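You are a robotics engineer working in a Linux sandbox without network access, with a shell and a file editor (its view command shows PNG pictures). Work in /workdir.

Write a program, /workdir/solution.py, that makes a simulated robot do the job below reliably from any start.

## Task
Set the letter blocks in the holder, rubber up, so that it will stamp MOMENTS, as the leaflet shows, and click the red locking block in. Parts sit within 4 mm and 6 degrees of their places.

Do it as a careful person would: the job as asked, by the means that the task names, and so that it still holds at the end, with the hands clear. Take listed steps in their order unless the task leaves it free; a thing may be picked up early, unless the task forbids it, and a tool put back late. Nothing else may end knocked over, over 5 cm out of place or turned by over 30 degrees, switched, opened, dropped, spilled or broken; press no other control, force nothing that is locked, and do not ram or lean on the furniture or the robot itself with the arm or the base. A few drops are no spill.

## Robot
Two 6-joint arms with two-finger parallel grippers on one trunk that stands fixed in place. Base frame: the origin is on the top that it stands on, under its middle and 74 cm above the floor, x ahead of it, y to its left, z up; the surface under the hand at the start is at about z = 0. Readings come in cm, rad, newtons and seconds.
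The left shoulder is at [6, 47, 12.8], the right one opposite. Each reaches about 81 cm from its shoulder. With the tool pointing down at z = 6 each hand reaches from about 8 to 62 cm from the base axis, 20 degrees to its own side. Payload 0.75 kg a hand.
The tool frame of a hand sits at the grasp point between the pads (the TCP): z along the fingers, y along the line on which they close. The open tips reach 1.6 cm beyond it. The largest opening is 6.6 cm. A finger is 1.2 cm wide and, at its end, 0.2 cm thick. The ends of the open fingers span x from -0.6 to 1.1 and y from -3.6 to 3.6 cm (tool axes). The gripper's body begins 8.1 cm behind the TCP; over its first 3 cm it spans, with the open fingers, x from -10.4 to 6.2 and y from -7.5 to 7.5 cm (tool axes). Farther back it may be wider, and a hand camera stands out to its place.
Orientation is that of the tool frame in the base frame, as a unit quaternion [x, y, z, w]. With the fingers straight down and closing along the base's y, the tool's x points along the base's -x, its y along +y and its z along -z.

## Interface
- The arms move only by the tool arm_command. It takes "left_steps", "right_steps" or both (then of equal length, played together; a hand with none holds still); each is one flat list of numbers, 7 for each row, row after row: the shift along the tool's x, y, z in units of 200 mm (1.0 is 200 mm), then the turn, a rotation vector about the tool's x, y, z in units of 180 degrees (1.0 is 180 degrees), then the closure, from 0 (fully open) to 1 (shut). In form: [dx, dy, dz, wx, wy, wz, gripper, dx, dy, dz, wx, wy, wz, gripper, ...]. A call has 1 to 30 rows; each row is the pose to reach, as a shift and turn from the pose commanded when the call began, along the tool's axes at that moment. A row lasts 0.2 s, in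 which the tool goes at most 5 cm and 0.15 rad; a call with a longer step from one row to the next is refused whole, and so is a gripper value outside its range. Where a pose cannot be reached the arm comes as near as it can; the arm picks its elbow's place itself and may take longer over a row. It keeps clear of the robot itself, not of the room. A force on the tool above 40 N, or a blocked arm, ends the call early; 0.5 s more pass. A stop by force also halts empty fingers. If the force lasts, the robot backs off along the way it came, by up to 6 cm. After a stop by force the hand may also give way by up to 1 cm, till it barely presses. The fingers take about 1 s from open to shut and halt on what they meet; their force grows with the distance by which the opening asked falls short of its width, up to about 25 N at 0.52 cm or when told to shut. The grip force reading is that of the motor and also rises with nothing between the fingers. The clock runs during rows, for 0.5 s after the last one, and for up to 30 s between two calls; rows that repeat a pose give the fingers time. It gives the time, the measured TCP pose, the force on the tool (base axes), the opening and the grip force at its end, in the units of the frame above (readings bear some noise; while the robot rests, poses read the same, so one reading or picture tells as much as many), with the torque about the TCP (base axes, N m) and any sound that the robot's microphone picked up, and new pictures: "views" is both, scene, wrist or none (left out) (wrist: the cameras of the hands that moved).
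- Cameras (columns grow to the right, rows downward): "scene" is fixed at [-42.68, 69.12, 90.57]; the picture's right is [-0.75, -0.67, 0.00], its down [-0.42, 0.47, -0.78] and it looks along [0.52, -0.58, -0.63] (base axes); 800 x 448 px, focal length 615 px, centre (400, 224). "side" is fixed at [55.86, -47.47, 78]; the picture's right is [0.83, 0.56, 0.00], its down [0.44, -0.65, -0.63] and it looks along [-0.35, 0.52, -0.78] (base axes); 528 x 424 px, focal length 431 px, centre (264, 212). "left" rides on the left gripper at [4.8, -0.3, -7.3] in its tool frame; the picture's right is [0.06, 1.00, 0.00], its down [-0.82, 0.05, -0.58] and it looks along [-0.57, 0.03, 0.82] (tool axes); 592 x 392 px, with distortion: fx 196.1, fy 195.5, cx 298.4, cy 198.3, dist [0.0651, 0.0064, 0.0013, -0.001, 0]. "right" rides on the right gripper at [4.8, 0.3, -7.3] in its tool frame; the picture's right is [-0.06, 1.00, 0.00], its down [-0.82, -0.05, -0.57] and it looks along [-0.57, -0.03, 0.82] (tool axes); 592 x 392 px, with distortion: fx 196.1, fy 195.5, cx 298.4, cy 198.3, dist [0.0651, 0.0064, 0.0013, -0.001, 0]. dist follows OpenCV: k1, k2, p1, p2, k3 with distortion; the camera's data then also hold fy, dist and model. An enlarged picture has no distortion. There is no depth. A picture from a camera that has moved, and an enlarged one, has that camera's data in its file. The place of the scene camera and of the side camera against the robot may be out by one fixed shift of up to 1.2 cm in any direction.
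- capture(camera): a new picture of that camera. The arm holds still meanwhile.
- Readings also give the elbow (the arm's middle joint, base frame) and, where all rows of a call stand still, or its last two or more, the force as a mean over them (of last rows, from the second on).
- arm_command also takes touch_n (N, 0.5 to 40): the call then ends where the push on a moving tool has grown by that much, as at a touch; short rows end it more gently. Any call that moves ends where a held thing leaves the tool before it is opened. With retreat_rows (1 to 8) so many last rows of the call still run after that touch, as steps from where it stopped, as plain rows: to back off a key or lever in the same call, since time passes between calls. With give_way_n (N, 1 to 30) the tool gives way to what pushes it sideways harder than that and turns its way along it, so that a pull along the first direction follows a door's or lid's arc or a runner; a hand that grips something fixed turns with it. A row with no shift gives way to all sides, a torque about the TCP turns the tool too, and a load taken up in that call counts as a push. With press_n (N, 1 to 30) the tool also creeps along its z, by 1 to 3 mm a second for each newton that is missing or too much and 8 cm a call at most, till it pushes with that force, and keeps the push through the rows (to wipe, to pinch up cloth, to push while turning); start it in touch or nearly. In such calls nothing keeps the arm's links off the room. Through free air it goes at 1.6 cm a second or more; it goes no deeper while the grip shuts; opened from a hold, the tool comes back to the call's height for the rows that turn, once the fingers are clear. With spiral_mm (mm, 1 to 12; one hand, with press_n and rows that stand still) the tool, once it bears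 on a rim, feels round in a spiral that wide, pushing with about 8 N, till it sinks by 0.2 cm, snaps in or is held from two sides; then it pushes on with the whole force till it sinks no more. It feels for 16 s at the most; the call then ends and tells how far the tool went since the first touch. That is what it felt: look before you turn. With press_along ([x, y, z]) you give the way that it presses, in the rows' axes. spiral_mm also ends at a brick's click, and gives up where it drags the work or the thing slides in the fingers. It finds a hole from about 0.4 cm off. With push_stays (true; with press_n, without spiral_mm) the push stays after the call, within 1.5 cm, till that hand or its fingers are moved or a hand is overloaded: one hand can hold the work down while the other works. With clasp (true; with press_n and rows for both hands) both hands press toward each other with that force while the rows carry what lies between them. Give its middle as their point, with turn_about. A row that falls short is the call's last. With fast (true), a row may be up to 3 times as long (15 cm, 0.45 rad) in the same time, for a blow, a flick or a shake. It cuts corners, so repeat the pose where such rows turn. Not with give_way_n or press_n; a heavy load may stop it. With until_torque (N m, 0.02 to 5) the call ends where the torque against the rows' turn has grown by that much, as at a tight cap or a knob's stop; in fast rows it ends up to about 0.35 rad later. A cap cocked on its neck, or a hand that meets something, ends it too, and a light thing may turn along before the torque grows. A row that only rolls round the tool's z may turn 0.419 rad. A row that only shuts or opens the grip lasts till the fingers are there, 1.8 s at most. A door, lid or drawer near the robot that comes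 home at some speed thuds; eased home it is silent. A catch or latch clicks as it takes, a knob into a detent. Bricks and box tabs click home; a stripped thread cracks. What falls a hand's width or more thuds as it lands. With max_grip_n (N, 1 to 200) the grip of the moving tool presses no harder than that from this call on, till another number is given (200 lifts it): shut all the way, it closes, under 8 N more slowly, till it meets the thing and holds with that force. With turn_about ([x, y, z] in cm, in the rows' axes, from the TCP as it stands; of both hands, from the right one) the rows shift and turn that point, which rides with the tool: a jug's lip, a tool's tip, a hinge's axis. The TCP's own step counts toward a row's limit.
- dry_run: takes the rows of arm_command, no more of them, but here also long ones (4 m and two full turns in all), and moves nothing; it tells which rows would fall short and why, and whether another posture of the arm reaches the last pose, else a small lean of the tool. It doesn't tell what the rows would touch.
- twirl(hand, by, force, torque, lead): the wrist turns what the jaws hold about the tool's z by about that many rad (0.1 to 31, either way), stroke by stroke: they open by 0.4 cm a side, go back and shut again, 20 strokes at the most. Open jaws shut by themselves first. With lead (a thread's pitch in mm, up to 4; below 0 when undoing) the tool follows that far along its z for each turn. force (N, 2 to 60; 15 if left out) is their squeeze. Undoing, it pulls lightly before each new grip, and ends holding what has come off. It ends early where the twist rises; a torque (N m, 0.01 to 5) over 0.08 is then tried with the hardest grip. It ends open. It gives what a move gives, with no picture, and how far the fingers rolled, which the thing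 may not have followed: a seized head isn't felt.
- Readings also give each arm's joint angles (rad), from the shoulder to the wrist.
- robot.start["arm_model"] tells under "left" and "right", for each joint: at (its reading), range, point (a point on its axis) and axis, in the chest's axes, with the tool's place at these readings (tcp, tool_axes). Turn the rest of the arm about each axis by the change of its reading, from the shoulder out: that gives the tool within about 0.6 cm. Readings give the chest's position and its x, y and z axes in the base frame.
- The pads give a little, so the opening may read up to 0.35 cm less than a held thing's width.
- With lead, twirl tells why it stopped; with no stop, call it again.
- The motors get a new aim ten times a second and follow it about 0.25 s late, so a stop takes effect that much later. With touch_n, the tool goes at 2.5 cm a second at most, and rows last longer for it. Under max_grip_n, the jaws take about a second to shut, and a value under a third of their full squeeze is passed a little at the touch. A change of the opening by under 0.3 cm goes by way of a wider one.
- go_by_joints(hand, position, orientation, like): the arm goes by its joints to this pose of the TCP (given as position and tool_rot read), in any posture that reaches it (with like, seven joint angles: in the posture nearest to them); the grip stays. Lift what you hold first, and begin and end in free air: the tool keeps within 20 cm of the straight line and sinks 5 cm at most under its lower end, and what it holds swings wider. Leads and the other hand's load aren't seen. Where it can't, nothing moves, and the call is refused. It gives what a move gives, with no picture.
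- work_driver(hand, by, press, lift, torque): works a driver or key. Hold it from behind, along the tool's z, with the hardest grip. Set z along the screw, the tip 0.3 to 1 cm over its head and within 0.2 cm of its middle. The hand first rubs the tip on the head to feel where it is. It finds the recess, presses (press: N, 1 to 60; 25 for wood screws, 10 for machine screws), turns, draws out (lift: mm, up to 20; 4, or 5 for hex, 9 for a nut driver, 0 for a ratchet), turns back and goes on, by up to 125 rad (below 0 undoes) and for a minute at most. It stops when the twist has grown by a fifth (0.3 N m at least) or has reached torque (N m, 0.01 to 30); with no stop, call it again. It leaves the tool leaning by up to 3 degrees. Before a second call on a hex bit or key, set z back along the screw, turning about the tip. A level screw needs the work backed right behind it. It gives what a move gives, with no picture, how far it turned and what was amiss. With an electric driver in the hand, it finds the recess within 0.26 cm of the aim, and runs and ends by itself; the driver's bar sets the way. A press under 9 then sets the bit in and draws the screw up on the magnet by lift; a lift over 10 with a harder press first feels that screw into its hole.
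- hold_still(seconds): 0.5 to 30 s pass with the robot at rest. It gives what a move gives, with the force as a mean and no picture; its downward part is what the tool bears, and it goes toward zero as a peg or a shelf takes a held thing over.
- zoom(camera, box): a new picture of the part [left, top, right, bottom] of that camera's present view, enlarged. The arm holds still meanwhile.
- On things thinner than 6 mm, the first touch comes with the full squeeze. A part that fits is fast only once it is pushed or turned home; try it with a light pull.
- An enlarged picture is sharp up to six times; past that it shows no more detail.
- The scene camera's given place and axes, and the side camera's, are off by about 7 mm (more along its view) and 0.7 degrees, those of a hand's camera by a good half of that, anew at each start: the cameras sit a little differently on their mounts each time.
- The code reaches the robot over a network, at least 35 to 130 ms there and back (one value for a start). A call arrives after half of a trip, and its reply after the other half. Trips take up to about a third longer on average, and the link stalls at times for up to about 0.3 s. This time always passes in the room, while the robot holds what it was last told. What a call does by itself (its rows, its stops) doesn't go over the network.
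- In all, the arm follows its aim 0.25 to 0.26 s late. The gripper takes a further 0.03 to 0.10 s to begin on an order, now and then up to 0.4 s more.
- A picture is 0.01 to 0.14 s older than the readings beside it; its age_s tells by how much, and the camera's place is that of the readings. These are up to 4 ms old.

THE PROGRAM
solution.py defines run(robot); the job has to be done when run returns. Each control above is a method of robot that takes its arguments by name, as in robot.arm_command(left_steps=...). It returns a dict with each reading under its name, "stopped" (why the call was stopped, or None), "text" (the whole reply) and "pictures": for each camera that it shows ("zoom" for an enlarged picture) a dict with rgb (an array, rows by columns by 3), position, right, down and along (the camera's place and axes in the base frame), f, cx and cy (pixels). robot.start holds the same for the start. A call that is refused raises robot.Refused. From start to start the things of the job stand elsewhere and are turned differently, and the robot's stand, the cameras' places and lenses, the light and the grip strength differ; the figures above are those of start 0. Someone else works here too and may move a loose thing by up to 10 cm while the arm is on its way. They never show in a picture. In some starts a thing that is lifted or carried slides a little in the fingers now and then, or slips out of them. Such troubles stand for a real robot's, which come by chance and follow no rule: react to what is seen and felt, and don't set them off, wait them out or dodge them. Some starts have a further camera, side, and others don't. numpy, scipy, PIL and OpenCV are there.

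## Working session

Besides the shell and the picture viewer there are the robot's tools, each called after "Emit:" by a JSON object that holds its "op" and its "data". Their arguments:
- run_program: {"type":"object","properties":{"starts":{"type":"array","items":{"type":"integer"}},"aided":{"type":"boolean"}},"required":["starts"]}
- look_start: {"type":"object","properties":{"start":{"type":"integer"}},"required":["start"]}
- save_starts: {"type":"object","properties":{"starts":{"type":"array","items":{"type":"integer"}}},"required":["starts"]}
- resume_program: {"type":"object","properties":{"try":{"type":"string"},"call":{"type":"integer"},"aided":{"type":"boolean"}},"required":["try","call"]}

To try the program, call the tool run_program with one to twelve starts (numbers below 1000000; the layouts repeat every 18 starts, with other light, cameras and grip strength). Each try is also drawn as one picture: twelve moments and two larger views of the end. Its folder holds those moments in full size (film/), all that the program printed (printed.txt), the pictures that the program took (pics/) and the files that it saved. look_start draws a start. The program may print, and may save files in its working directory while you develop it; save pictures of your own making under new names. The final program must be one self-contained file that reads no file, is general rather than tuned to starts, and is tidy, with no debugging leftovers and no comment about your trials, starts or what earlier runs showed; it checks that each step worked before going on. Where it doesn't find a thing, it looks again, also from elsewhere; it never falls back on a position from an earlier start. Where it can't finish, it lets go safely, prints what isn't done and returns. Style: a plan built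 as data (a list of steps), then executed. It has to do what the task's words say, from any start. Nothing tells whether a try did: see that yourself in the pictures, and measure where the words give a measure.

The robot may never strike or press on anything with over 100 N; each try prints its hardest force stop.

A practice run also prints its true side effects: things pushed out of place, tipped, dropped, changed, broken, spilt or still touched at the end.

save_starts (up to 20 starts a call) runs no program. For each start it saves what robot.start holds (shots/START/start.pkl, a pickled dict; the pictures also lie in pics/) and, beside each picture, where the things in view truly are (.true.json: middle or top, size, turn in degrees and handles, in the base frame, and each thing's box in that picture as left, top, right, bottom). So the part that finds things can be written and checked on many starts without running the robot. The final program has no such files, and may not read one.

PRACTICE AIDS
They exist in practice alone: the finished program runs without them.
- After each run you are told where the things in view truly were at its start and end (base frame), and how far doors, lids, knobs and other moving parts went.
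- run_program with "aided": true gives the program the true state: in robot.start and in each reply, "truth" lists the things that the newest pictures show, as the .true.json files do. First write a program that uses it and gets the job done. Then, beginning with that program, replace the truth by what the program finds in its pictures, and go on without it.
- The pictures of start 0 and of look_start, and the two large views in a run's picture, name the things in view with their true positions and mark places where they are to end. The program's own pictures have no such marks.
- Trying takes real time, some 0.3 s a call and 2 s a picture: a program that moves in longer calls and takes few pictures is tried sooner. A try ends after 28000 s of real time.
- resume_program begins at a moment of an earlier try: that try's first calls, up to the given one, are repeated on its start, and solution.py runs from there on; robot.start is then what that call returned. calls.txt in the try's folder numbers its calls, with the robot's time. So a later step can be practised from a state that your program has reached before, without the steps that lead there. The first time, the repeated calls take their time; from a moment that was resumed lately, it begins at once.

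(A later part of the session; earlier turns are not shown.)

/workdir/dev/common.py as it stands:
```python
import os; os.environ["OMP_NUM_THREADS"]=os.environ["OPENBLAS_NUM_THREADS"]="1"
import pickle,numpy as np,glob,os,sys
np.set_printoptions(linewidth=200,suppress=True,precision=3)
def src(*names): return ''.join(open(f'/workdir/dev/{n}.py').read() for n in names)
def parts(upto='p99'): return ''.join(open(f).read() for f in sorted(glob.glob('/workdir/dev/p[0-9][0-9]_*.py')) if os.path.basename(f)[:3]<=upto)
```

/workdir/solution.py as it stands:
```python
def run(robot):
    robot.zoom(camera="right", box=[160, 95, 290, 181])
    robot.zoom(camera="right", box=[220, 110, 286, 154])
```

```bash
cd /workdir/dev; ls; cat mk.py; wc -l p*.py
```

```text
common.py
det.pkl
e1.py
e10.py
e11.py
e2.py
e3.py
e4.py
e5.py
e6.py
e7.py
e8.py
e9.py
env.sh
geom.pkl
glyph.pkl
mk.py
nt.py
p00_head.py
p10_geom.py
p20_kin.py
p25_colour.py
p30_picture.py
p35_hand.py
p40_holder.py
p45_block.py
p47_sight.py
p48_ident.py
p50_arm.py
p55_calibration.py
p60_scene.py
p65_plan.py
p70_job.py
rec.py
replay.py
sheet.py
show.py
sub.py
sv.py
t_a.py
t_blk.py
t_col.py
t_cov.py
t_dry.py
t_dry2.py
t_err.py
t_f0.py
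t_f1.py
t_geom.py
t_glyph.py
t_glyph2.py
t_glyph3.py
t_h.py
t_h2.py
t_id.py
t_kin.py
t_lag.py
t_leaf.py
t_list.py
t_plan.py
t_prep.py
t_spot.py
t_stiff.py
t_sv.py
t_tint.py
xl.py
xlib.py
from common import *
import sys
open('/workdir/solution.py','w').write(parts(sys.argv[1])+src(*sys.argv[2:]))
   12 p00_head.py
   85 p10_geom.py
   73 p20_kin.py
   58 p25_colour.py
  159 p30_picture.py
   37 p35_hand.py
   50 p40_holder.py
   72 p45_block.py
  131 p47_sight.py
   61 p48_ident.py
  204 p50_arm.py
   86 p55_calibration.py
  101 p60_scene.py
  204 p65_plan.py
  386 p70_job.py
 1719 total
```

```bash
cd /workdir/dev; cat p70_job.py
```

```text
# ---------------------------------------------------------------- the job

# Views of the table for the left hand, mirrored for the right: x, y, z, heading and lean in degrees.
SURVEY = [(31, 41, 22, 85, -5), (31, 25, 22, 85, 5), (31, 13, 21, 70, 5), (17, 7, 22, 65, 0), (16, 29, 24, 80, 10)]
SURVEY_CHANGES = [(4, -4, -3, -25, 10), (-4, 4, -3, 25, -10)]


class Job:
    def __init__(self, robot):
        self.sounds = []
        self.arms = [Arm(robot, name, self.sounds) for name in ("left", "right")]
        self.calibration = Calibration(self.arms)
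        self.scene = Scene(self.calibration)
        self.planner = Planner(self.arms, self.scene)
        self.held, self.mistaken = None, []

    @property
    def locked(self):
        """Whether the locking block was heard to snap in, and not to pop out since."""
        heard = " ".join(self.sounds)
        return heard.rfind("snap") > heard.rfind("pop")

    # -------- moving about

    @staticmethod
    def parking(arm):
        return make_pose(upright(arm.side * 90 * DEG), (27, arm.side * 44, 22))

    def park(self, arms=None):
        for arm in arms or self.arms:
            if not arm.synced:
                arm.sync()
            if length((arm.pose - self.parking(arm))[:3, 3]) > 3:
                arm.move(*self.planner.route(arm, self.parking(arm)))

    def travel(self, arm, goal):
        self.park([other for other in self.arms if other is not arm])
        arm.move(*self.planner.route(arm, goal, self.held.load if self.held else None))

    def withdraw(self, arm):
        """Take the hand up, clear of the things on the table."""
        rise = 9.5 - arm.pose[2, 3]
        if rise > 0.5:
            for poses in ([backed(arm.pose, min(rise, STANDOFF))], [shifted(arm.pose, rise * Z)], [backed(arm.pose, 4)]):
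                poses = [shifted(arm.pose, min(rise, 2.5) * Z)] * arm.holding + poses
                if arm.path(poses, 1.5):
                    return arm.move(*poses, step=1.5, touching=True)

    def go_to_view(self, place, faces=(), eyes=()):
        """Bring a hand's camera to look at a place, at one of the faces and not from the earlier eyes; gives the arm."""
        for arm, tool in self.planner.views(place, faces, eyes)[:20]:
            try:
                self.travel(arm, tool)
                return arm
            except NoWay:
                continue
        raise NoWay("there is no way to look at a block closely")

    # -------- looking

    def survey(self, attempt=0):
        """Look over the whole table for the holder and the loose blocks; later attempts look from more places."""
        self.park()
        pictures, views = [], list(SURVEY)
        if attempt > 1:
            views += list(np.add(SURVEY[::-1], SURVEY_CHANGES[attempt % 2]))
        for arm in self.arms:
            arm.grip(OPEN_GAP)
            for x, y, z, heading, lean in views:
                try:
                    self.travel(arm, make_pose(turn(lean * DEG * Y) @ upright(arm.side * heading * DEG), (x, arm.side * y, z)))
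                except NoWay:
                    continue
                pictures.append(arm.look())
            if not self.scene.surveyed:
                arm.whiten([picture for picture in pictures if picture.arm is arm])
        supports = [0]
        if self.scene.surveyed:
            self.calibration.relax(0.5)
            for picture in pictures:
                picture.boxes = self.scene.row()
            supports = [self.calibration.observe_holder(picture).support for picture in pictures]
        if np.percentile(supports, 65) < 0.45:
            supports = self.calibration.start_afresh(pictures)
        if np.percentile(supports, 65) < 0.45:
            raise Setback("the holder is not in sight")
        self.scene.surveyed = True
        for picture in pictures:
            picture.arm.locate(picture)
            picture.boxes = self.scene.row() + [POST]
        self.scene.spots = spot_blocks(pictures, self.calibration.holder(), self.scene.allows)
        note("survey", np.round(supports, 2), self.calibration.state[:3].round(2), *[f"{s.best[0].name}:{s.best[1]:.2f}{s.best[2][:2, 3].round().astype(int)}" for s in self.scene.spots if s.best[1] > 0.25])  # dev

    def examine(self, spot, kind):
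        """Look at a spot closely, from more sides till its block shows its marked face; tell if it is of this kind."""
        pose, eyes, plain, faces, found = spot.guesses[kind][1], [], [], [], None
        least = 1.25 if on_holder(self.calibration.holder(), pose) else 0
        for _ in range(3):
            place = pose[:3, 3] if found else self.scene.resting_point(pose)
            picture = self.go_to_view(place, faces, eyes).look(place, 4.8)
            picture.boxes = self.scene.row()
            eyes.append(picture.eye)
            fits = recognise(picture, kind, place, 2.0)
            note("examine", kind.name, picture.arm.name, place.round(1), [(f.kind.name, round(f.merit, 2), round(f.support, 2), round(tilt_of(f.pose) / DEG), top_face(f.pose).astype(int).tolist()) for f in fits[:3]], fit=fits[0] if fits else None, picture=picture)  # dev
            fits = [fit for fit in fits if fit.merit + fit.support > least]
            if not fits:
                if found or len(eyes) > 1:
                    break
                continue
            found, marked = read_marks(picture, fits, plain)
            pose = found.pose
            if marked:
                break
            unseen = [face for face in FACES @ pose[:3, :3].T if face[2] > -0.5 and all(face @ other < 0.7 for other in plain)]
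            faces = [face for face in unseen if face @ pose[:3, 2] > 0.7] or unseen
        if found:
            spot.guesses = {found.kind: (1.0, pose)}
        else:
            self.scene.spots.remove(spot)
        return found is not None and found.kind is kind

    def find(self, kind):
        """A spot with a loose block of this kind, looked at closely; one that lies on the holder comes first."""
        def rank(spot):
            merit, pose = spot.guesses[kind]
            tried = any(other is kind and length((pose - place)[:2, 3]) < 1.5 for other, place in self.mistaken)
            return tried, merit < SURE or not on_holder(self.calibration.holder(), pose), -min(merit, 0.6), pose[1, 3]

        spots = [spot for spot in self.scene.spots if spot.guesses.get(kind, (-1,))[0] > max(spot.best[1] - 0.3, -0.2)]
        for spot in sorted(spots, key=rank)[:3]:
            merit, pose = spot.guesses[kind]
            if self.examine(spot, kind):
                return spot
            self.mistaken.append((kind, pose))
            if merit > 0.45:
                break
        raise Setback(f"{kind.name} is not in sight")

    def follow_up(self, arm, kind, pose, doubt):
        """See again where a loose block lies, before the hand comes nearer."""
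        picture = arm.look(pose[:3, 3], 3.4)
        fit = refit(picture, kind, pose, [doubt, doubt, doubt, 0.03, 0.03, 0.04])
        note("follow", round(fit.merit, 2), round(fit.support, 2), difference(fit.pose, pose)[:3].round(2), (difference(fit.pose, pose)[3:] / DEG).round(1), fit=fit, picture=picture)  # dev
        if fit.merit < 0.4 or fit.support < 0.35:
            raise Setback(f"{kind.name} is no longer where it was")
        return fit.pose

    def measure_grip(self, picture):
        """See how the held block sits in the fingers; tell whether the picture shows that."""
        way, axes = self.held, np.kron(np.eye(2), picture.tool[:3, :3])
        if not way.arm.holding:
            raise Setback(f"{way.kind.name} has slipped out of the fingers")
        pose = picture.tool @ invert(way.grip)
        picture.boxes = []
        fit = refit(picture, way.kind, pose, axes @ np.diag([0.25, 0.08, 0.25, 0.02, 0.08, 0.02]) ** 2 @ axes.T)
        if fit.merit < 0.5 or fit.support < 0.45:
            patch = Patch(picture, pose[:3, 3], 1.5)
            _, guess = max((patch.match(way.kind, turn(angle * DEG * picture.tool[:3, 1]) @ pose[:3, :3])
                            for angle in range(-45, 46, 5)), key=lambda one: one[0])
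            other = refit(picture, way.kind, guess, axes @ np.diag([0.5, 0.1, 0.6, 0.03, 0.12, 0.03]) ** 2 @ axes.T)
            fit = max(fit, other, key=lambda one: one.merit + one.support)
        note("grip", round(fit.merit, 2), round(fit.support, 2), (axes.T @ difference(fit.pose, pose) / np.repeat([1, DEG], 3)).round(2), fit=fit, picture=picture)  # dev
        seen = fit.merit > 0.3 and fit.support > 0.3
        if seen:
            way.grip = invert(fit.pose) @ picture.tool
        return seen

    def sight_holder(self, picture, boxes):
        """The holder's pose as this picture shows it."""
        picture.boxes = boxes + self.scene.loose()
        self.calibration.relax(0.15)
        fit = self.calibration.observe_holder(picture)
        note("holder", round(fit.support, 2), fit.count, difference(fit.pose, self.calibration.holder())[:3].round(2), (difference(fit.pose, self.calibration.holder())[3:] / DEG).round(1), holder=fit, picture=picture)  # dev
        if fit.support < 0.35:
            raise Setback("the holder is not where it was")
        return fit.pose

    def sight_seated(self, picture, holder, slot, boxes=()):
        """Tell whether the picture shows a slot's block sitting in the channel, and note how far along it is."""
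        kind, pose = KINDS[ROW[slot]], self.scene.seated[slot]
        picture.boxes = [*self.scene.row(but=slot), *boxes, (holder @ BENCH[1][0] @ make_pose(position=-0.1 * Z), BENCH[1][1])]
        fit = refit(picture, kind, holder @ pose, [0.2, 0.2, 0.15, 0.03, 0.03, 0.02])
        error = difference(invert(holder) @ fit.pose, self.scene.seat(slot))
        note("seated", kind.name, round(fit.merit, 2), round(fit.support, 2), error[:3].round(2), (error[3:] / DEG).round(1), fit=fit, picture=picture)  # dev
        sits = fit.merit > 0.25 and fit.support > 0.35 and np.abs(error[1:3]).max() < 0.4 and length(error[3:]) < 6 * DEG
        if sits:
            self.scene.seated[slot] = shifted(self.scene.seat(slot), error[0] * X)
        return sits

    def confirm(self, slots, arm=None):
        """Check from above that these blocks sit in their slots, first with the given arm as it stands."""
        eyes = []
        for _ in range(3):
            place = apply(self.calibration.holder(), np.mean([self.scene.seat(slot)[:3, 3] for slot in slots], axis=0))
            picture = (arm or self.go_to_view(place, [Z], eyes)).look(place, 7)
            holder = self.sight_holder(picture, self.scene.row())
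            self.sight_seated(picture, holder, LOCK) if LOCK in slots else None  # dev
            slots = [slot for slot in slots if not (self.locked if slot == LOCK else self.sight_seated(picture, holder, slot))]
            if not slots:
                return
            arm, eyes = None, eyes + [picture.eye]
        for slot in slots:
            del self.scene.seated[slot]
        raise Setback(f"{ROW[slots[0]]} does not sit in its slot")

    # -------- handling a block

    def take(self, way, spot):
        arm, pose = way.arm, way.pose
        self.travel(arm, backed(pose @ way.grip, STANDOFF))
        arm.grip(way.width + PLAY)
        for distance, doubt in ((2.2, 0.35), (0, 0.15), (0, 0.15)):
            pose = self.follow_up(arm, way.kind, pose, doubt)
            arm.settle(backed(pose @ way.grip, distance), 0.12)
        arm.grip(0)
        note("took", arm.gap, difference(arm.pose, pose @ way.grip)[:3].round(2))  # dev
        if abs(arm.gap - way.width + 0.1) > 0.3:
            raise Setback(f"{way.kind.name} is not held squarely")
        self.scene.spots.remove(spot)
        self.held = replace(way, pose=pose)
        self.withdraw(arm)

    def let_go(self):
        way, self.held = self.held, None
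        way.arm.grip(way.width + PLAY)
        self.withdraw(way.arm)

    def put_down(self):
        """Stand the held block at its resting place; gives its new spot."""
        way, arm = self.held, self.held.arm
        tool = way.rest @ way.grip
        self.travel(arm, backed(tool, STANDOFF))
        arm.move(shifted(tool, 2.5 * Z), step=2.0)
        self.measure_grip(arm.look((arm.pose @ invert(way.grip))[:3, 3], 3.4))
        rest = tool @ invert(way.grip)
        tool = shifted(tool, (way.kind.lowest(way.rest) - way.kind.lowest(rest)) * Z)
        arm.settle(shifted(tool, 0.7 * Z), 0.15)
        arm.move(tool, step=0.5, touching=True)
        spot = Spot({way.kind: (1.0, settled(way.kind, rest))})
        self.let_go()
        self.scene.spots.append(spot)
        return spot

    def seat(self, slot):
        """Put the held block into the channel, one edge first, and slide it to its place."""
        way, arm, kind = self.held, self.held.arm, self.held.kind
        holder = self.calibration.holder()

        def tool(x, across, height, roll=ENTRY_ROLL):
            return holder @ in_channel(kind, x, across, height, roll) @ way.grip

        def block():
            return invert(holder) @ arm.pose @ invert(way.grip)

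        def sight(field):
            nonlocal holder
            pose = arm.pose @ invert(way.grip)
            picture = arm.look(pose[:3, 3], field)
            holder = self.sight_holder(picture, self.scene.row() + [(pose, kind.half + 0.3)])
            if not self.measure_grip(picture) or not suits_channel(kind, way.grip):
                raise Setback(f"{kind.name} has slid in the fingers")
            return picture

        x = self.scene.landing(slot)
        aside = 0 if slot + 1 in self.scene.seated else 0.7
        self.travel(arm, tool(x - aside, 0.25, RIM + 2.7))
        sight(20)
        if not aside:
            arm.settle(tool(x, 0.25, RIM + 2.0), 0.05)
        for _ in range(4):
            arm.settle(tool(x - aside, 0.25, RIM + 0.6), 0.15)
            picture = sight(6)
            if slot - 1 in self.scene.seated:
                self.sight_seated(picture, holder, slot - 1, [kind.box(arm.pose @ invert(way.grip))])
            x = self.scene.landing(slot)
            arm.settle(tool(x, 0.25, RIM + 0.3), 0.06)
            arm.settle(tool(x, 0.25, RIM - 0.3), 0.06)
            note("entry", (difference(arm.pose, tool(x, 0.25, RIM - 0.3)) / np.repeat([1, DEG], 3)).round(2), arm.force)  # dev
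            arm.move(tool(x, -0.3, RIM - 0.3), tool(x, -0.3, RIM - 0.75, ENTRY_ROLL / 3), step=0.25, touching=True)
            note("in", block()[:3, 3].round(2), (turn_vector(block()[:3, :3]) / DEG).round(1), arm.force)  # dev
            if block()[2, 3] - kind.half[2] < RIM - 0.35:
                break
            arm.move(tool(x, 0.25, RIM + 0.6), step=0.5, touching=True)
        else:
            raise Setback(f"{kind.name} does not go into the channel")
        across = block()[1, 3] + 0.08
        arm.move(tool(x, across, FLOOR, 0), step=0.4, touching=True)
        home = self.scene.seat(slot)[0, 3] + (-0.3 if slot == LOCK else 0.3)
        arm.move(tool(home, across, FLOOR, 0), step=0.3, touching=True)
        note("home", (block()[:3, 3] - self.scene.seat(slot)[:3, 3]).round(2), (turn_vector(block()[:3, :3]) / DEG).round(1), arm.force)  # dev
        if slot == LOCK:
            self.click(arm, tool(max(home, block()[0, 3] - 0.1), across, FLOOR, 0))
        else:
            arm.move(tool(block()[0, 3] - LAST_GAP * (slot + 1 == LOCK), across, FLOOR, 0), touching=True)
        self.scene.seated[slot] = self.scene.seat(slot)
        self.let_go()

    def click(self, arm, tool):
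        """Press the seated locking block down, harder each time, till it clicks."""
        for force in (7, 11, 15, 19, 24, 30):
            if not self.locked:
                arm.move(tool, touching=True, push=-force * Z)
                note("press", force, "".join(self.sounds), arm.force, difference(arm.pose, tool)[:3].round(2))  # dev
                arm.move(arm.pose if self.locked else tool, touching=True)
        if not self.locked:
            raise Setback("the locking block does not click")

    def set_block(self, slot):
        """Find a slot's block and bring it to its seat, by way of the board where it has to be turned or handed over."""
        if slot in self.scene.seated:
            return self.confirm([slot])
        kind = KINDS[ROW[slot]]
        spot = self.find(kind)
        for _ in range(5):
            way = self.planner.choose(kind, spot.best[2], spot, slot)
            note("way", kind.name, way.arm.name, round(way.cost, 1), round(math.acos(min(1, -(way.pose @ way.grip)[2, 2])) / DEG), None if way.rest is None else way.rest[:2, 3].round(1))  # dev
            self.take(way, spot)
            if way.rest is None:
                self.seat(slot)
                return self.confirm([slot], way.arm)
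            spot = self.put_down()
            if not self.examine(spot, kind):
                break
        raise Setback(f"{kind.name} did not come to lie as it should")

    def check_row(self, count):
        """See that the first count blocks still sit in their slots, and set again any that was found out of it."""
        for slot in range(count):
            if slot not in self.scene.seated:
                self.set_block(slot)
        for slots in np.array_split(range(count), 3):
            self.confirm(slots.tolist())

    def free_hands(self):
        """After a setback: take the hands up, with whatever they hold put down."""
        if self.held and self.locked and self.held.kind.name == "red":
            self.scene.seated[LOCK], self.held = self.scene.seat(LOCK), None
        if self.held and not self.held.arm.holding:
            self.held = None
        for arm in self.arms:
            if arm.closure == 1 and not (self.held and self.held.arm is arm):
                arm.grip(min(max(arm.gap, 3) + PLAY, OPEN_GAP))
            self.withdraw(arm)
            if not arm.synced:
                arm.sync()
        if self.held:
            self.held = self.planner.way_out(self.held)
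            self.put_down()


PLAN = [("find the holder and the blocks", Job.survey, ()),
        *((f"set {name} in slot {slot + 1}", Job.set_block, (slot,)) for slot, name in enumerate(ROW[:LOCK])),
        ("check the letters", Job.check_row, (LOCK,)),
        ("click the red locking block in", Job.set_block, (LOCK,)),
        ("check the whole row", Job.check_row, (len(ROW),)),
        ("take the hands clear", Job.park, ())]
ATTEMPTS = 6


def attempt_step(job, title, action, arguments):
    """Try a step, and again after a fresh look round if it fails; tell whether it got done."""
    for attempt in range(ATTEMPTS):
        try:
            if attempt:
                job.free_hands()
                job.survey(attempt)
            action(job, *arguments)
            return True
        except Setback as setback:
            print(f"{title}: {setback}")
    return False


def run(robot):
    job = Job(robot)
    for index, step in enumerate(PLAN):
        if not attempt_step(job, *step):
            try:
                job.free_hands()
                job.park()
            except Setback as setback:
                print(f"take the hands clear: {setback}")
            print("Not done:", "; ".join(title for title, _, _ in PLAN[index:-1]))
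            return
```

```bash
cd /workdir/dev; cat p00_head.py p10_geom.py p20_kin.py p50_arm.py
```

```text
"""Set the letter blocks of the title stamp in their holder and click the red locking block in.

Lengths are in cm and angles in rad. A pose is a 4 x 4 matrix in the base frame unless named otherwise.
"""
import itertools
import math
from dataclasses import dataclass, field, replace

import cv2
import numpy as np
from scipy.spatial.transform import Rotation


# ---------------------------------------------------------------- poses

X, Y, Z = np.eye(3)
DEG = math.pi / 180


def turn(vector):
    """Rotation matrix of a rotation vector."""
    return cv2.Rodrigues(np.asarray(vector, float))[0]


def turn_vector(rotation):
    return Rotation.from_matrix(rotation).as_rotvec()


def make_pose(rotation=np.eye(3), position=(0, 0, 0)):
    pose = np.eye(4)
    pose[:3, :3], pose[:3, 3] = rotation, position
    return pose


def invert(pose):
    return make_pose(pose[:3, :3].T, -pose[:3, :3].T @ pose[:3, 3])


def apply(pose, points):
    return np.asarray(points, float) @ pose[:3, :3].T + pose[:3, 3]


def shifted(pose, offset):
    return make_pose(pose[:3, :3], pose[:3, 3] + offset)


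def nudged(pose, step):
    """The pose shifted by step[:3] and turned about its own origin by step[3:], both in base axes."""
    return make_pose(turn(step[3:]) @ pose[:3, :3], pose[:3, 3] + step[:3])


def difference(pose, origin):
    """The step by which nudged() takes origin to pose."""
    return np.r_[pose[:3, 3] - origin[:3, 3], turn_vector(pose[:3, :3] @ origin[:3, :3].T)]


def unit(vectors):
    return vectors / np.maximum(np.linalg.norm(vectors, axis=-1, keepdims=True), 1e-12)


def length(vector):
    return float(np.linalg.norm(vector))


def wrap(angle):
    return (angle + math.pi) % (2 * math.pi) - math.pi


def upright(heading):
    """Rotation of a tool that points down, with its camera's side toward the heading."""
    return turn(heading * Z) @ turn(math.pi * X)


def lattice(xs, ys, zs):
    return np.stack(np.meshgrid(xs, ys, zs, indexing="ij"), axis=-1).astype(float)


def cylinder_distance(points, middle, radius, top):
    """Signed distance of points from a cylinder that stands on the table."""
    beyond = np.stack([np.linalg.norm(points[..., :2] - middle[:2], axis=-1) - radius, points[..., 2] - top], axis=-1)
    return np.linalg.norm(np.maximum(beyond, 0), axis=-1) + np.minimum(beyond.max(axis=-1), 0)


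def box_distance(points, pose, half):
    """Signed distance of points from a box."""
    beyond = np.abs((points - pose[:3, 3]) @ pose[:3, :3]) - half
    return np.linalg.norm(np.maximum(beyond, 0), axis=-1) + np.minimum(beyond.max(axis=-1), 0)


def box_hides(eye, points, pose, half):
    """Which of the points the box hides from the eye."""
    start = (eye - pose[:3, 3]) @ pose[:3, :3]
    ray = (points - eye) @ pose[:3, :3] + 1e-9
    first, second = (-half - start) / ray, (half - start) / ray
    enter, leave = np.minimum(first, second).max(axis=-1), np.maximum(first, second).min(axis=-1)
    return (enter < leave) & (enter < 1) & (leave > 0)


# ---------------------------------------------------------------- arm geometry

ELBOW_ROOM = 7.5  # how far an elbow may swing out past its shoulder, as the table stands by a wall


class Linkage:
    """Kinematics of one arm: yaw, shoulder, elbow and a roll-pitch-roll wrist."""

    def __init__(self, model, chest):
        used = [0, 1, 3, 4, 5, 6]
        points = np.array(model["point"])
        self.limits = np.array(model["range"])[used]
        self.sign = np.sign(model["axis"][0][2])
        self.shoulder = points[1] + chest
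        upper = points[3] - points[1]
        self.upper = length(upper)
        self.crank = math.acos(upper[2] / self.upper) * np.sign(upper[:2] @ self.heading(model["at"][0])[:2]) - model["at"][1]
        self.fore = length(points[5] - points[3])
        self.hand = length(np.array(model["tcp"]) - points[5])

    def heading(self, yaw):
        return np.array([math.cos(yaw), self.sign * math.sin(yaw), 0])

    def chain(self, joints):
        """Elbow, wrist and tool pose at these joint angles."""
        yaw, lift, bend, roll, pitch, spin = joints
        ahead = self.heading(yaw)
        elbow = self.shoulder + self.upper * (math.sin(lift + self.crank) * ahead + math.cos(lift + self.crank) * Z)
        forearm = turn(self.sign * yaw * Z) @ turn((lift + bend) * Y)
        wrist = elbow + self.fore * forearm[:, 2]
        tool = forearm @ turn(self.sign * roll * Z) @ turn(pitch * Y) @ turn(self.sign * spin * Z)
        return elbow, wrist, make_pose(tool, wrist + self.hand * tool[:, 2])

    def forward(self, joints):
        return self.chain(joints)[2]

    def jacobian(self, joints):
        pose = self.forward(joints)
        return np.column_stack([difference(self.forward(joints + 1e-4 * step), pose) for step in np.eye(6)]) / 1e-4

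    def refine(self, joints, pose):
        """The joint angles near these that give the pose."""
        slope = self.jacobian(joints)
        for _ in range(3):
            joints = joints + np.linalg.lstsq(slope, difference(pose, self.forward(joints)), rcond=1e-5)[0]
        return joints

    def torques(self, joints, force):
        return self.jacobian(joints)[:3].T @ force

    def solve(self, pose, spare=0.0):
        """Elbow-up joint angles for a tool pose, or None; spare (0 to 1) asks for room around the pose."""
        reach = pose[:3, 3] - self.hand * pose[:3, 2] - self.shoulder
        span = length(reach)
        if not 15 < span < self.upper + self.fore - 0.4 - 1.2 * spare:
            return None
        yaw = self.sign * math.atan2(reach[1], reach[0])
        rise = math.acos((self.upper ** 2 + span ** 2 - self.fore ** 2) / (2 * self.upper * span))
        inner = math.acos((self.upper ** 2 + self.fore ** 2 - span ** 2) / (2 * self.upper * self.fore))
        lift = math.acos(reach[2] / span) - rise - self.crank
        bend = math.pi - inner + self.crank
        if -self.upper * math.sin(lift + self.crank) * math.sin(yaw) > ELBOW_ROOM - 1.5 * spare:
            return None
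        wrist = (turn(self.sign * yaw * Z) @ turn((lift + bend) * Y)).T @ pose[:3, :3]
        pitch = math.acos(np.clip(wrist[2, 2], -1, 1))
        roll = self.sign * math.atan2(wrist[1, 2], wrist[0, 2])
        spin = self.sign * math.atan2(wrist[2, 1], -wrist[2, 0])
        joints = np.array([yaw, lift, bend, roll, pitch, spin])
        margin = 0.02 + 0.13 * spare
        inside = np.all(joints > self.limits[:, 0] + margin) and np.all(joints < self.limits[:, 1] - margin)
        return joints if inside and pitch > 0.25 + 0.15 * spare and abs(roll) < 1.9 else None


# ---------------------------------------------------------------- moving an arm

STIFFNESS = np.array([20000, 39000, 33000, 8000, 7000, 5000])  # N cm / rad


class Setback(Exception):
    """A step did not work out; it may be tried again."""


class NoWay(Setback):
    """A move could not be planned; nothing has moved."""


class Slack:
    """Learns how far each soft joint rests from its command: a sag, less a friction band against its motion."""

    def __init__(self):
        self.state = np.column_stack([np.zeros(6), [0.003, 0.011, 0.008, 0.002, 0.004, 0.003]])
        self.state[1, 0] = 0.01
        self.doubt = np.array([np.diag([sag, band]) ** 2 for sag, band in
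                               zip((0.003, 0.012, 0.006, 0.003, 0.003, 0.003), 0.3 * self.state[:, 1])])

    def command(self, joints, way):
        return joints - self.state[:, 0] + way * self.state[:, 1]

    def learn(self, lag, way, travel):
        self.doubt[:, 0, 0] += (0.0004 + 0.006 * min(travel, 0.5)) ** 2
        self.doubt[:, 1, 1] += 0.0002 ** 2
        for joint in np.flatnonzero(way):
            slope = np.array([1, -way[joint]])
            spread = self.doubt[joint] @ slope
            gain = spread / (slope @ spread + 0.0015 ** 2)
            self.state[joint] += gain * (lag[joint] - slope @ self.state[joint])
            self.doubt[joint] -= np.outer(gain, spread)
        self.state[:, 1] = np.clip(self.state[:, 1], 0, 0.02)


class Arm:
    """One arm with its hand and camera. Its poses are true ones: the readings corrected by the calibration."""

    def __init__(self, robot, name, sounds):
        self.robot, self.name, self.side, self.sounds = robot, name, 1 if name == "left" else -1, sounds
        self.linkage = Linkage(robot.start["arm_model"][name], np.array(robot.start["chest position"]))
        self.errors = np.zeros(12)
        self.slack, self.balance, self.closure = Slack(), np.ones(3), 0.0
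        self.take_readings(robot.start)
        self.lens = Picture(robot.start["pictures"][name])
        self.given_mount = invert(self.read_pose) @ self.lens.given
        self.command, self.synced = self.read_pose, False

    def call(self, control, **arguments):
        try:
            reply = getattr(self.robot, control)(**arguments)
        except self.robot.Refused as refusal:
            raise Setback(f"{control} was refused: {refusal}") from refusal
        self.sounds.append(str(reply.get("heard", "")))
        return reply

    def take_readings(self, reply):
        self.read_pose = make_pose(Rotation.from_quat(reply[self.name + "_tool_rot"]).as_matrix(), reply[self.name + "_position"])
        self.joints = self.linkage.refine(np.delete(reply[self.name + "_joint angles"], 2), self.read_pose)
        self.gap, self.force = reply[self.name + "_finger_gap"], np.array(reply[self.name + "_wrist_force"])

    @property
    def true_joints(self):
        return self.joints + self.errors[:6]

    @property
    def pose(self):
        return self.linkage.forward(self.true_joints)

    @property
    def mount(self):
        return nudged(self.given_mount, self.errors[6:])

    def camera(self, joints, errors):
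        return self.linkage.forward(joints + errors[:6]) @ nudged(self.given_mount, errors[6:])

    def line(self, start, pose, step):
        """True joint angles along a straight line from the joint angles start to a pose, or None."""
        end = self.linkage.solve(pose)
        if end is None:
            return None
        first = self.linkage.forward(start)
        turned = max(np.abs(end - start)[3:].max(), length(difference(pose, first)[3:]))
        count = math.ceil(max(length(pose[:3, 3] - first[:3, 3]) / step, turned / min(0.11, 0.06 * step), 1e-6))
        path = []
        for share in np.arange(1, count + 1) / count:
            rotation = self.linkage.forward(start + share * (end - start))[:3, :3]
            path.append(self.linkage.solve(make_pose(rotation, first[:3, 3] + share * (pose[:3, 3] - first[:3, 3]))))
            if path[-1] is None:
                return None
        return path

    def rows(self, commands):
        rows = []
        for pose in commands:
            step = invert(self.command) @ pose
            rows += [*step[:3, 3] / 20, *turn_vector(step[:3, :3]) / math.pi, self.closure]
        return {self.name + "_steps": [float(value) for value in rows]}

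    def send(self, poses):
        """Run these commanded poses, with rows put in between where a step is too long."""
        commands, last = [], self.command
        for pose in poses:
            step = difference(pose, last)
            count = math.ceil(max(length(step[:3]) / 4.8, length(step[3:]) / 0.145, 1e-6))
            commands += [nudged(last, step * (index + 1) / count) for index in range(count)]
            last = pose
        for first in range(0, len(commands), 30):
            reply = self.call("arm_command", **self.rows(commands[first:first + 30]))
            self.take_readings(reply)
            self.command = commands[first:first + 30][-1]
            if reply["stopped"] or "out of reach" in reply["text"]:
                self.command, self.synced = self.read_pose, False
                raise Setback(f"the {self.name} arm was stopped: {reply['stopped'] or 'out of reach'}")

    def sync(self):
        """Make the commanded pose known by commanding the present joint angles; only in free air."""
        pose = self.linkage.forward(self.slack.command(self.joints, 0))
        self.synced = True
        self.take_readings(self.call("go_by_joints", hand=self.name, position=pose[:3, 3].tolist(),
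                                     orientation=Rotation.from_matrix(pose[:3, :3]).as_quat().tolist(),
                                     like=np.insert(self.joints, 2, 0).tolist()))
        self.command = pose

    def follow(self, path, touching=False, push=(0, 0, 0)):
        """Go along true joint angles, making up for sag and friction; push is a force to end with."""
        path = np.array(path) - self.errors[:6]
        start, anchor, way, commands = self.joints, self.joints, np.zeros(6), []
        extra = self.linkage.torques(path[-1], push) / STIFFNESS
        for index, joints in enumerate(path):
            moved = np.abs(joints - anchor) > 0.0006
            way, anchor = np.where(moved, np.sign(joints - anchor), way), np.where(moved, joints, anchor)
            commands.append(self.slack.command(joints, way) + extra * (index + 1) / len(path))
        eased = self.slack.command(path[-1], 0) + extra
        self.send([self.linkage.forward(joints) for joints in commands + commands[-1:] * 3 + [eased]])
        if not touching and self.synced:
            self.slack.learn(self.joints - commands[-1], way, np.abs(path[-1] - start)[:3].max())

    def path(self, poses, step):
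        path = [self.true_joints]
        for pose in poses:
            leg = self.line(path[-1], pose, step)
            if leg is None:
                return None
            path += leg
        return path[1:]

    def move(self, *poses, step=3.5, **how):
        path = self.path(poses, step)
        if path is None:
            raise NoWay(f"the {self.name} arm can't reach a pose")
        self.follow(path, **how)

    def settle(self, pose, within):
        """Close in on a nearby pose."""
        for _ in range(5):
            error = difference(pose, self.pose)
            if length(error[:2]) < within and abs(error[2]) < 2 * within and length(error[3:]) < within / 8:
                return
            self.move(pose, step=1.0)

    def grip(self, gap):
        if self.closure != 1 - gap / OPEN_GAP:
            self.closure = 1 - gap / OPEN_GAP
            self.send([self.command] * (3 + round(abs(gap - self.gap))))

    @property
    def holding(self):
        return bool(self.closure == 1 and self.gap > 1.4)

    def look(self, place=None, field=None):
        """A picture from the hand's camera; given a place, an enlarged one that shows field cm either side of it."""
        if place is None:
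            data = self.call("capture", camera=self.name)["pictures"][self.name]
        else:
            lens = self.lens
            lens.pose = self.pose @ self.mount
            size = np.array([lens.width, lens.height])
            half = size / lens.height * np.clip(field * lens.scale(place), lens.height / 12, lens.height / 2)
            middle = np.clip(lens.project(place), half, size - half)
            box = [int(round(value)) for value in (*(middle - half), *(middle + half))]
            data = self.call("zoom", camera=self.name, box=box)["pictures"]["zoom"]
        picture = Picture(data, self.balance)
        picture.arm, picture.gap = self, self.gap
        picture.joints = self.linkage.refine(self.joints, picture.given @ invert(self.given_mount))
        self.joints = picture.joints
        self.locate(picture)
        return picture

    def whiten(self, pictures):
        """Set the camera's colour balance by these pictures of the table, and correct them."""
        gains = np.float32(white_balance([picture.rgb for picture in pictures]))
        self.balance = self.balance * gains
        for picture in pictures:
            picture.rgb *= gains

    def locate(self, picture):
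        """Give a picture its camera's pose by the present calibration."""
        picture.pose = self.camera(picture.joints, self.errors)
        picture.tool = picture.pose @ invert(self.mount)
        picture.fingers = finger_screen(picture, picture.tool, picture.gap)
```

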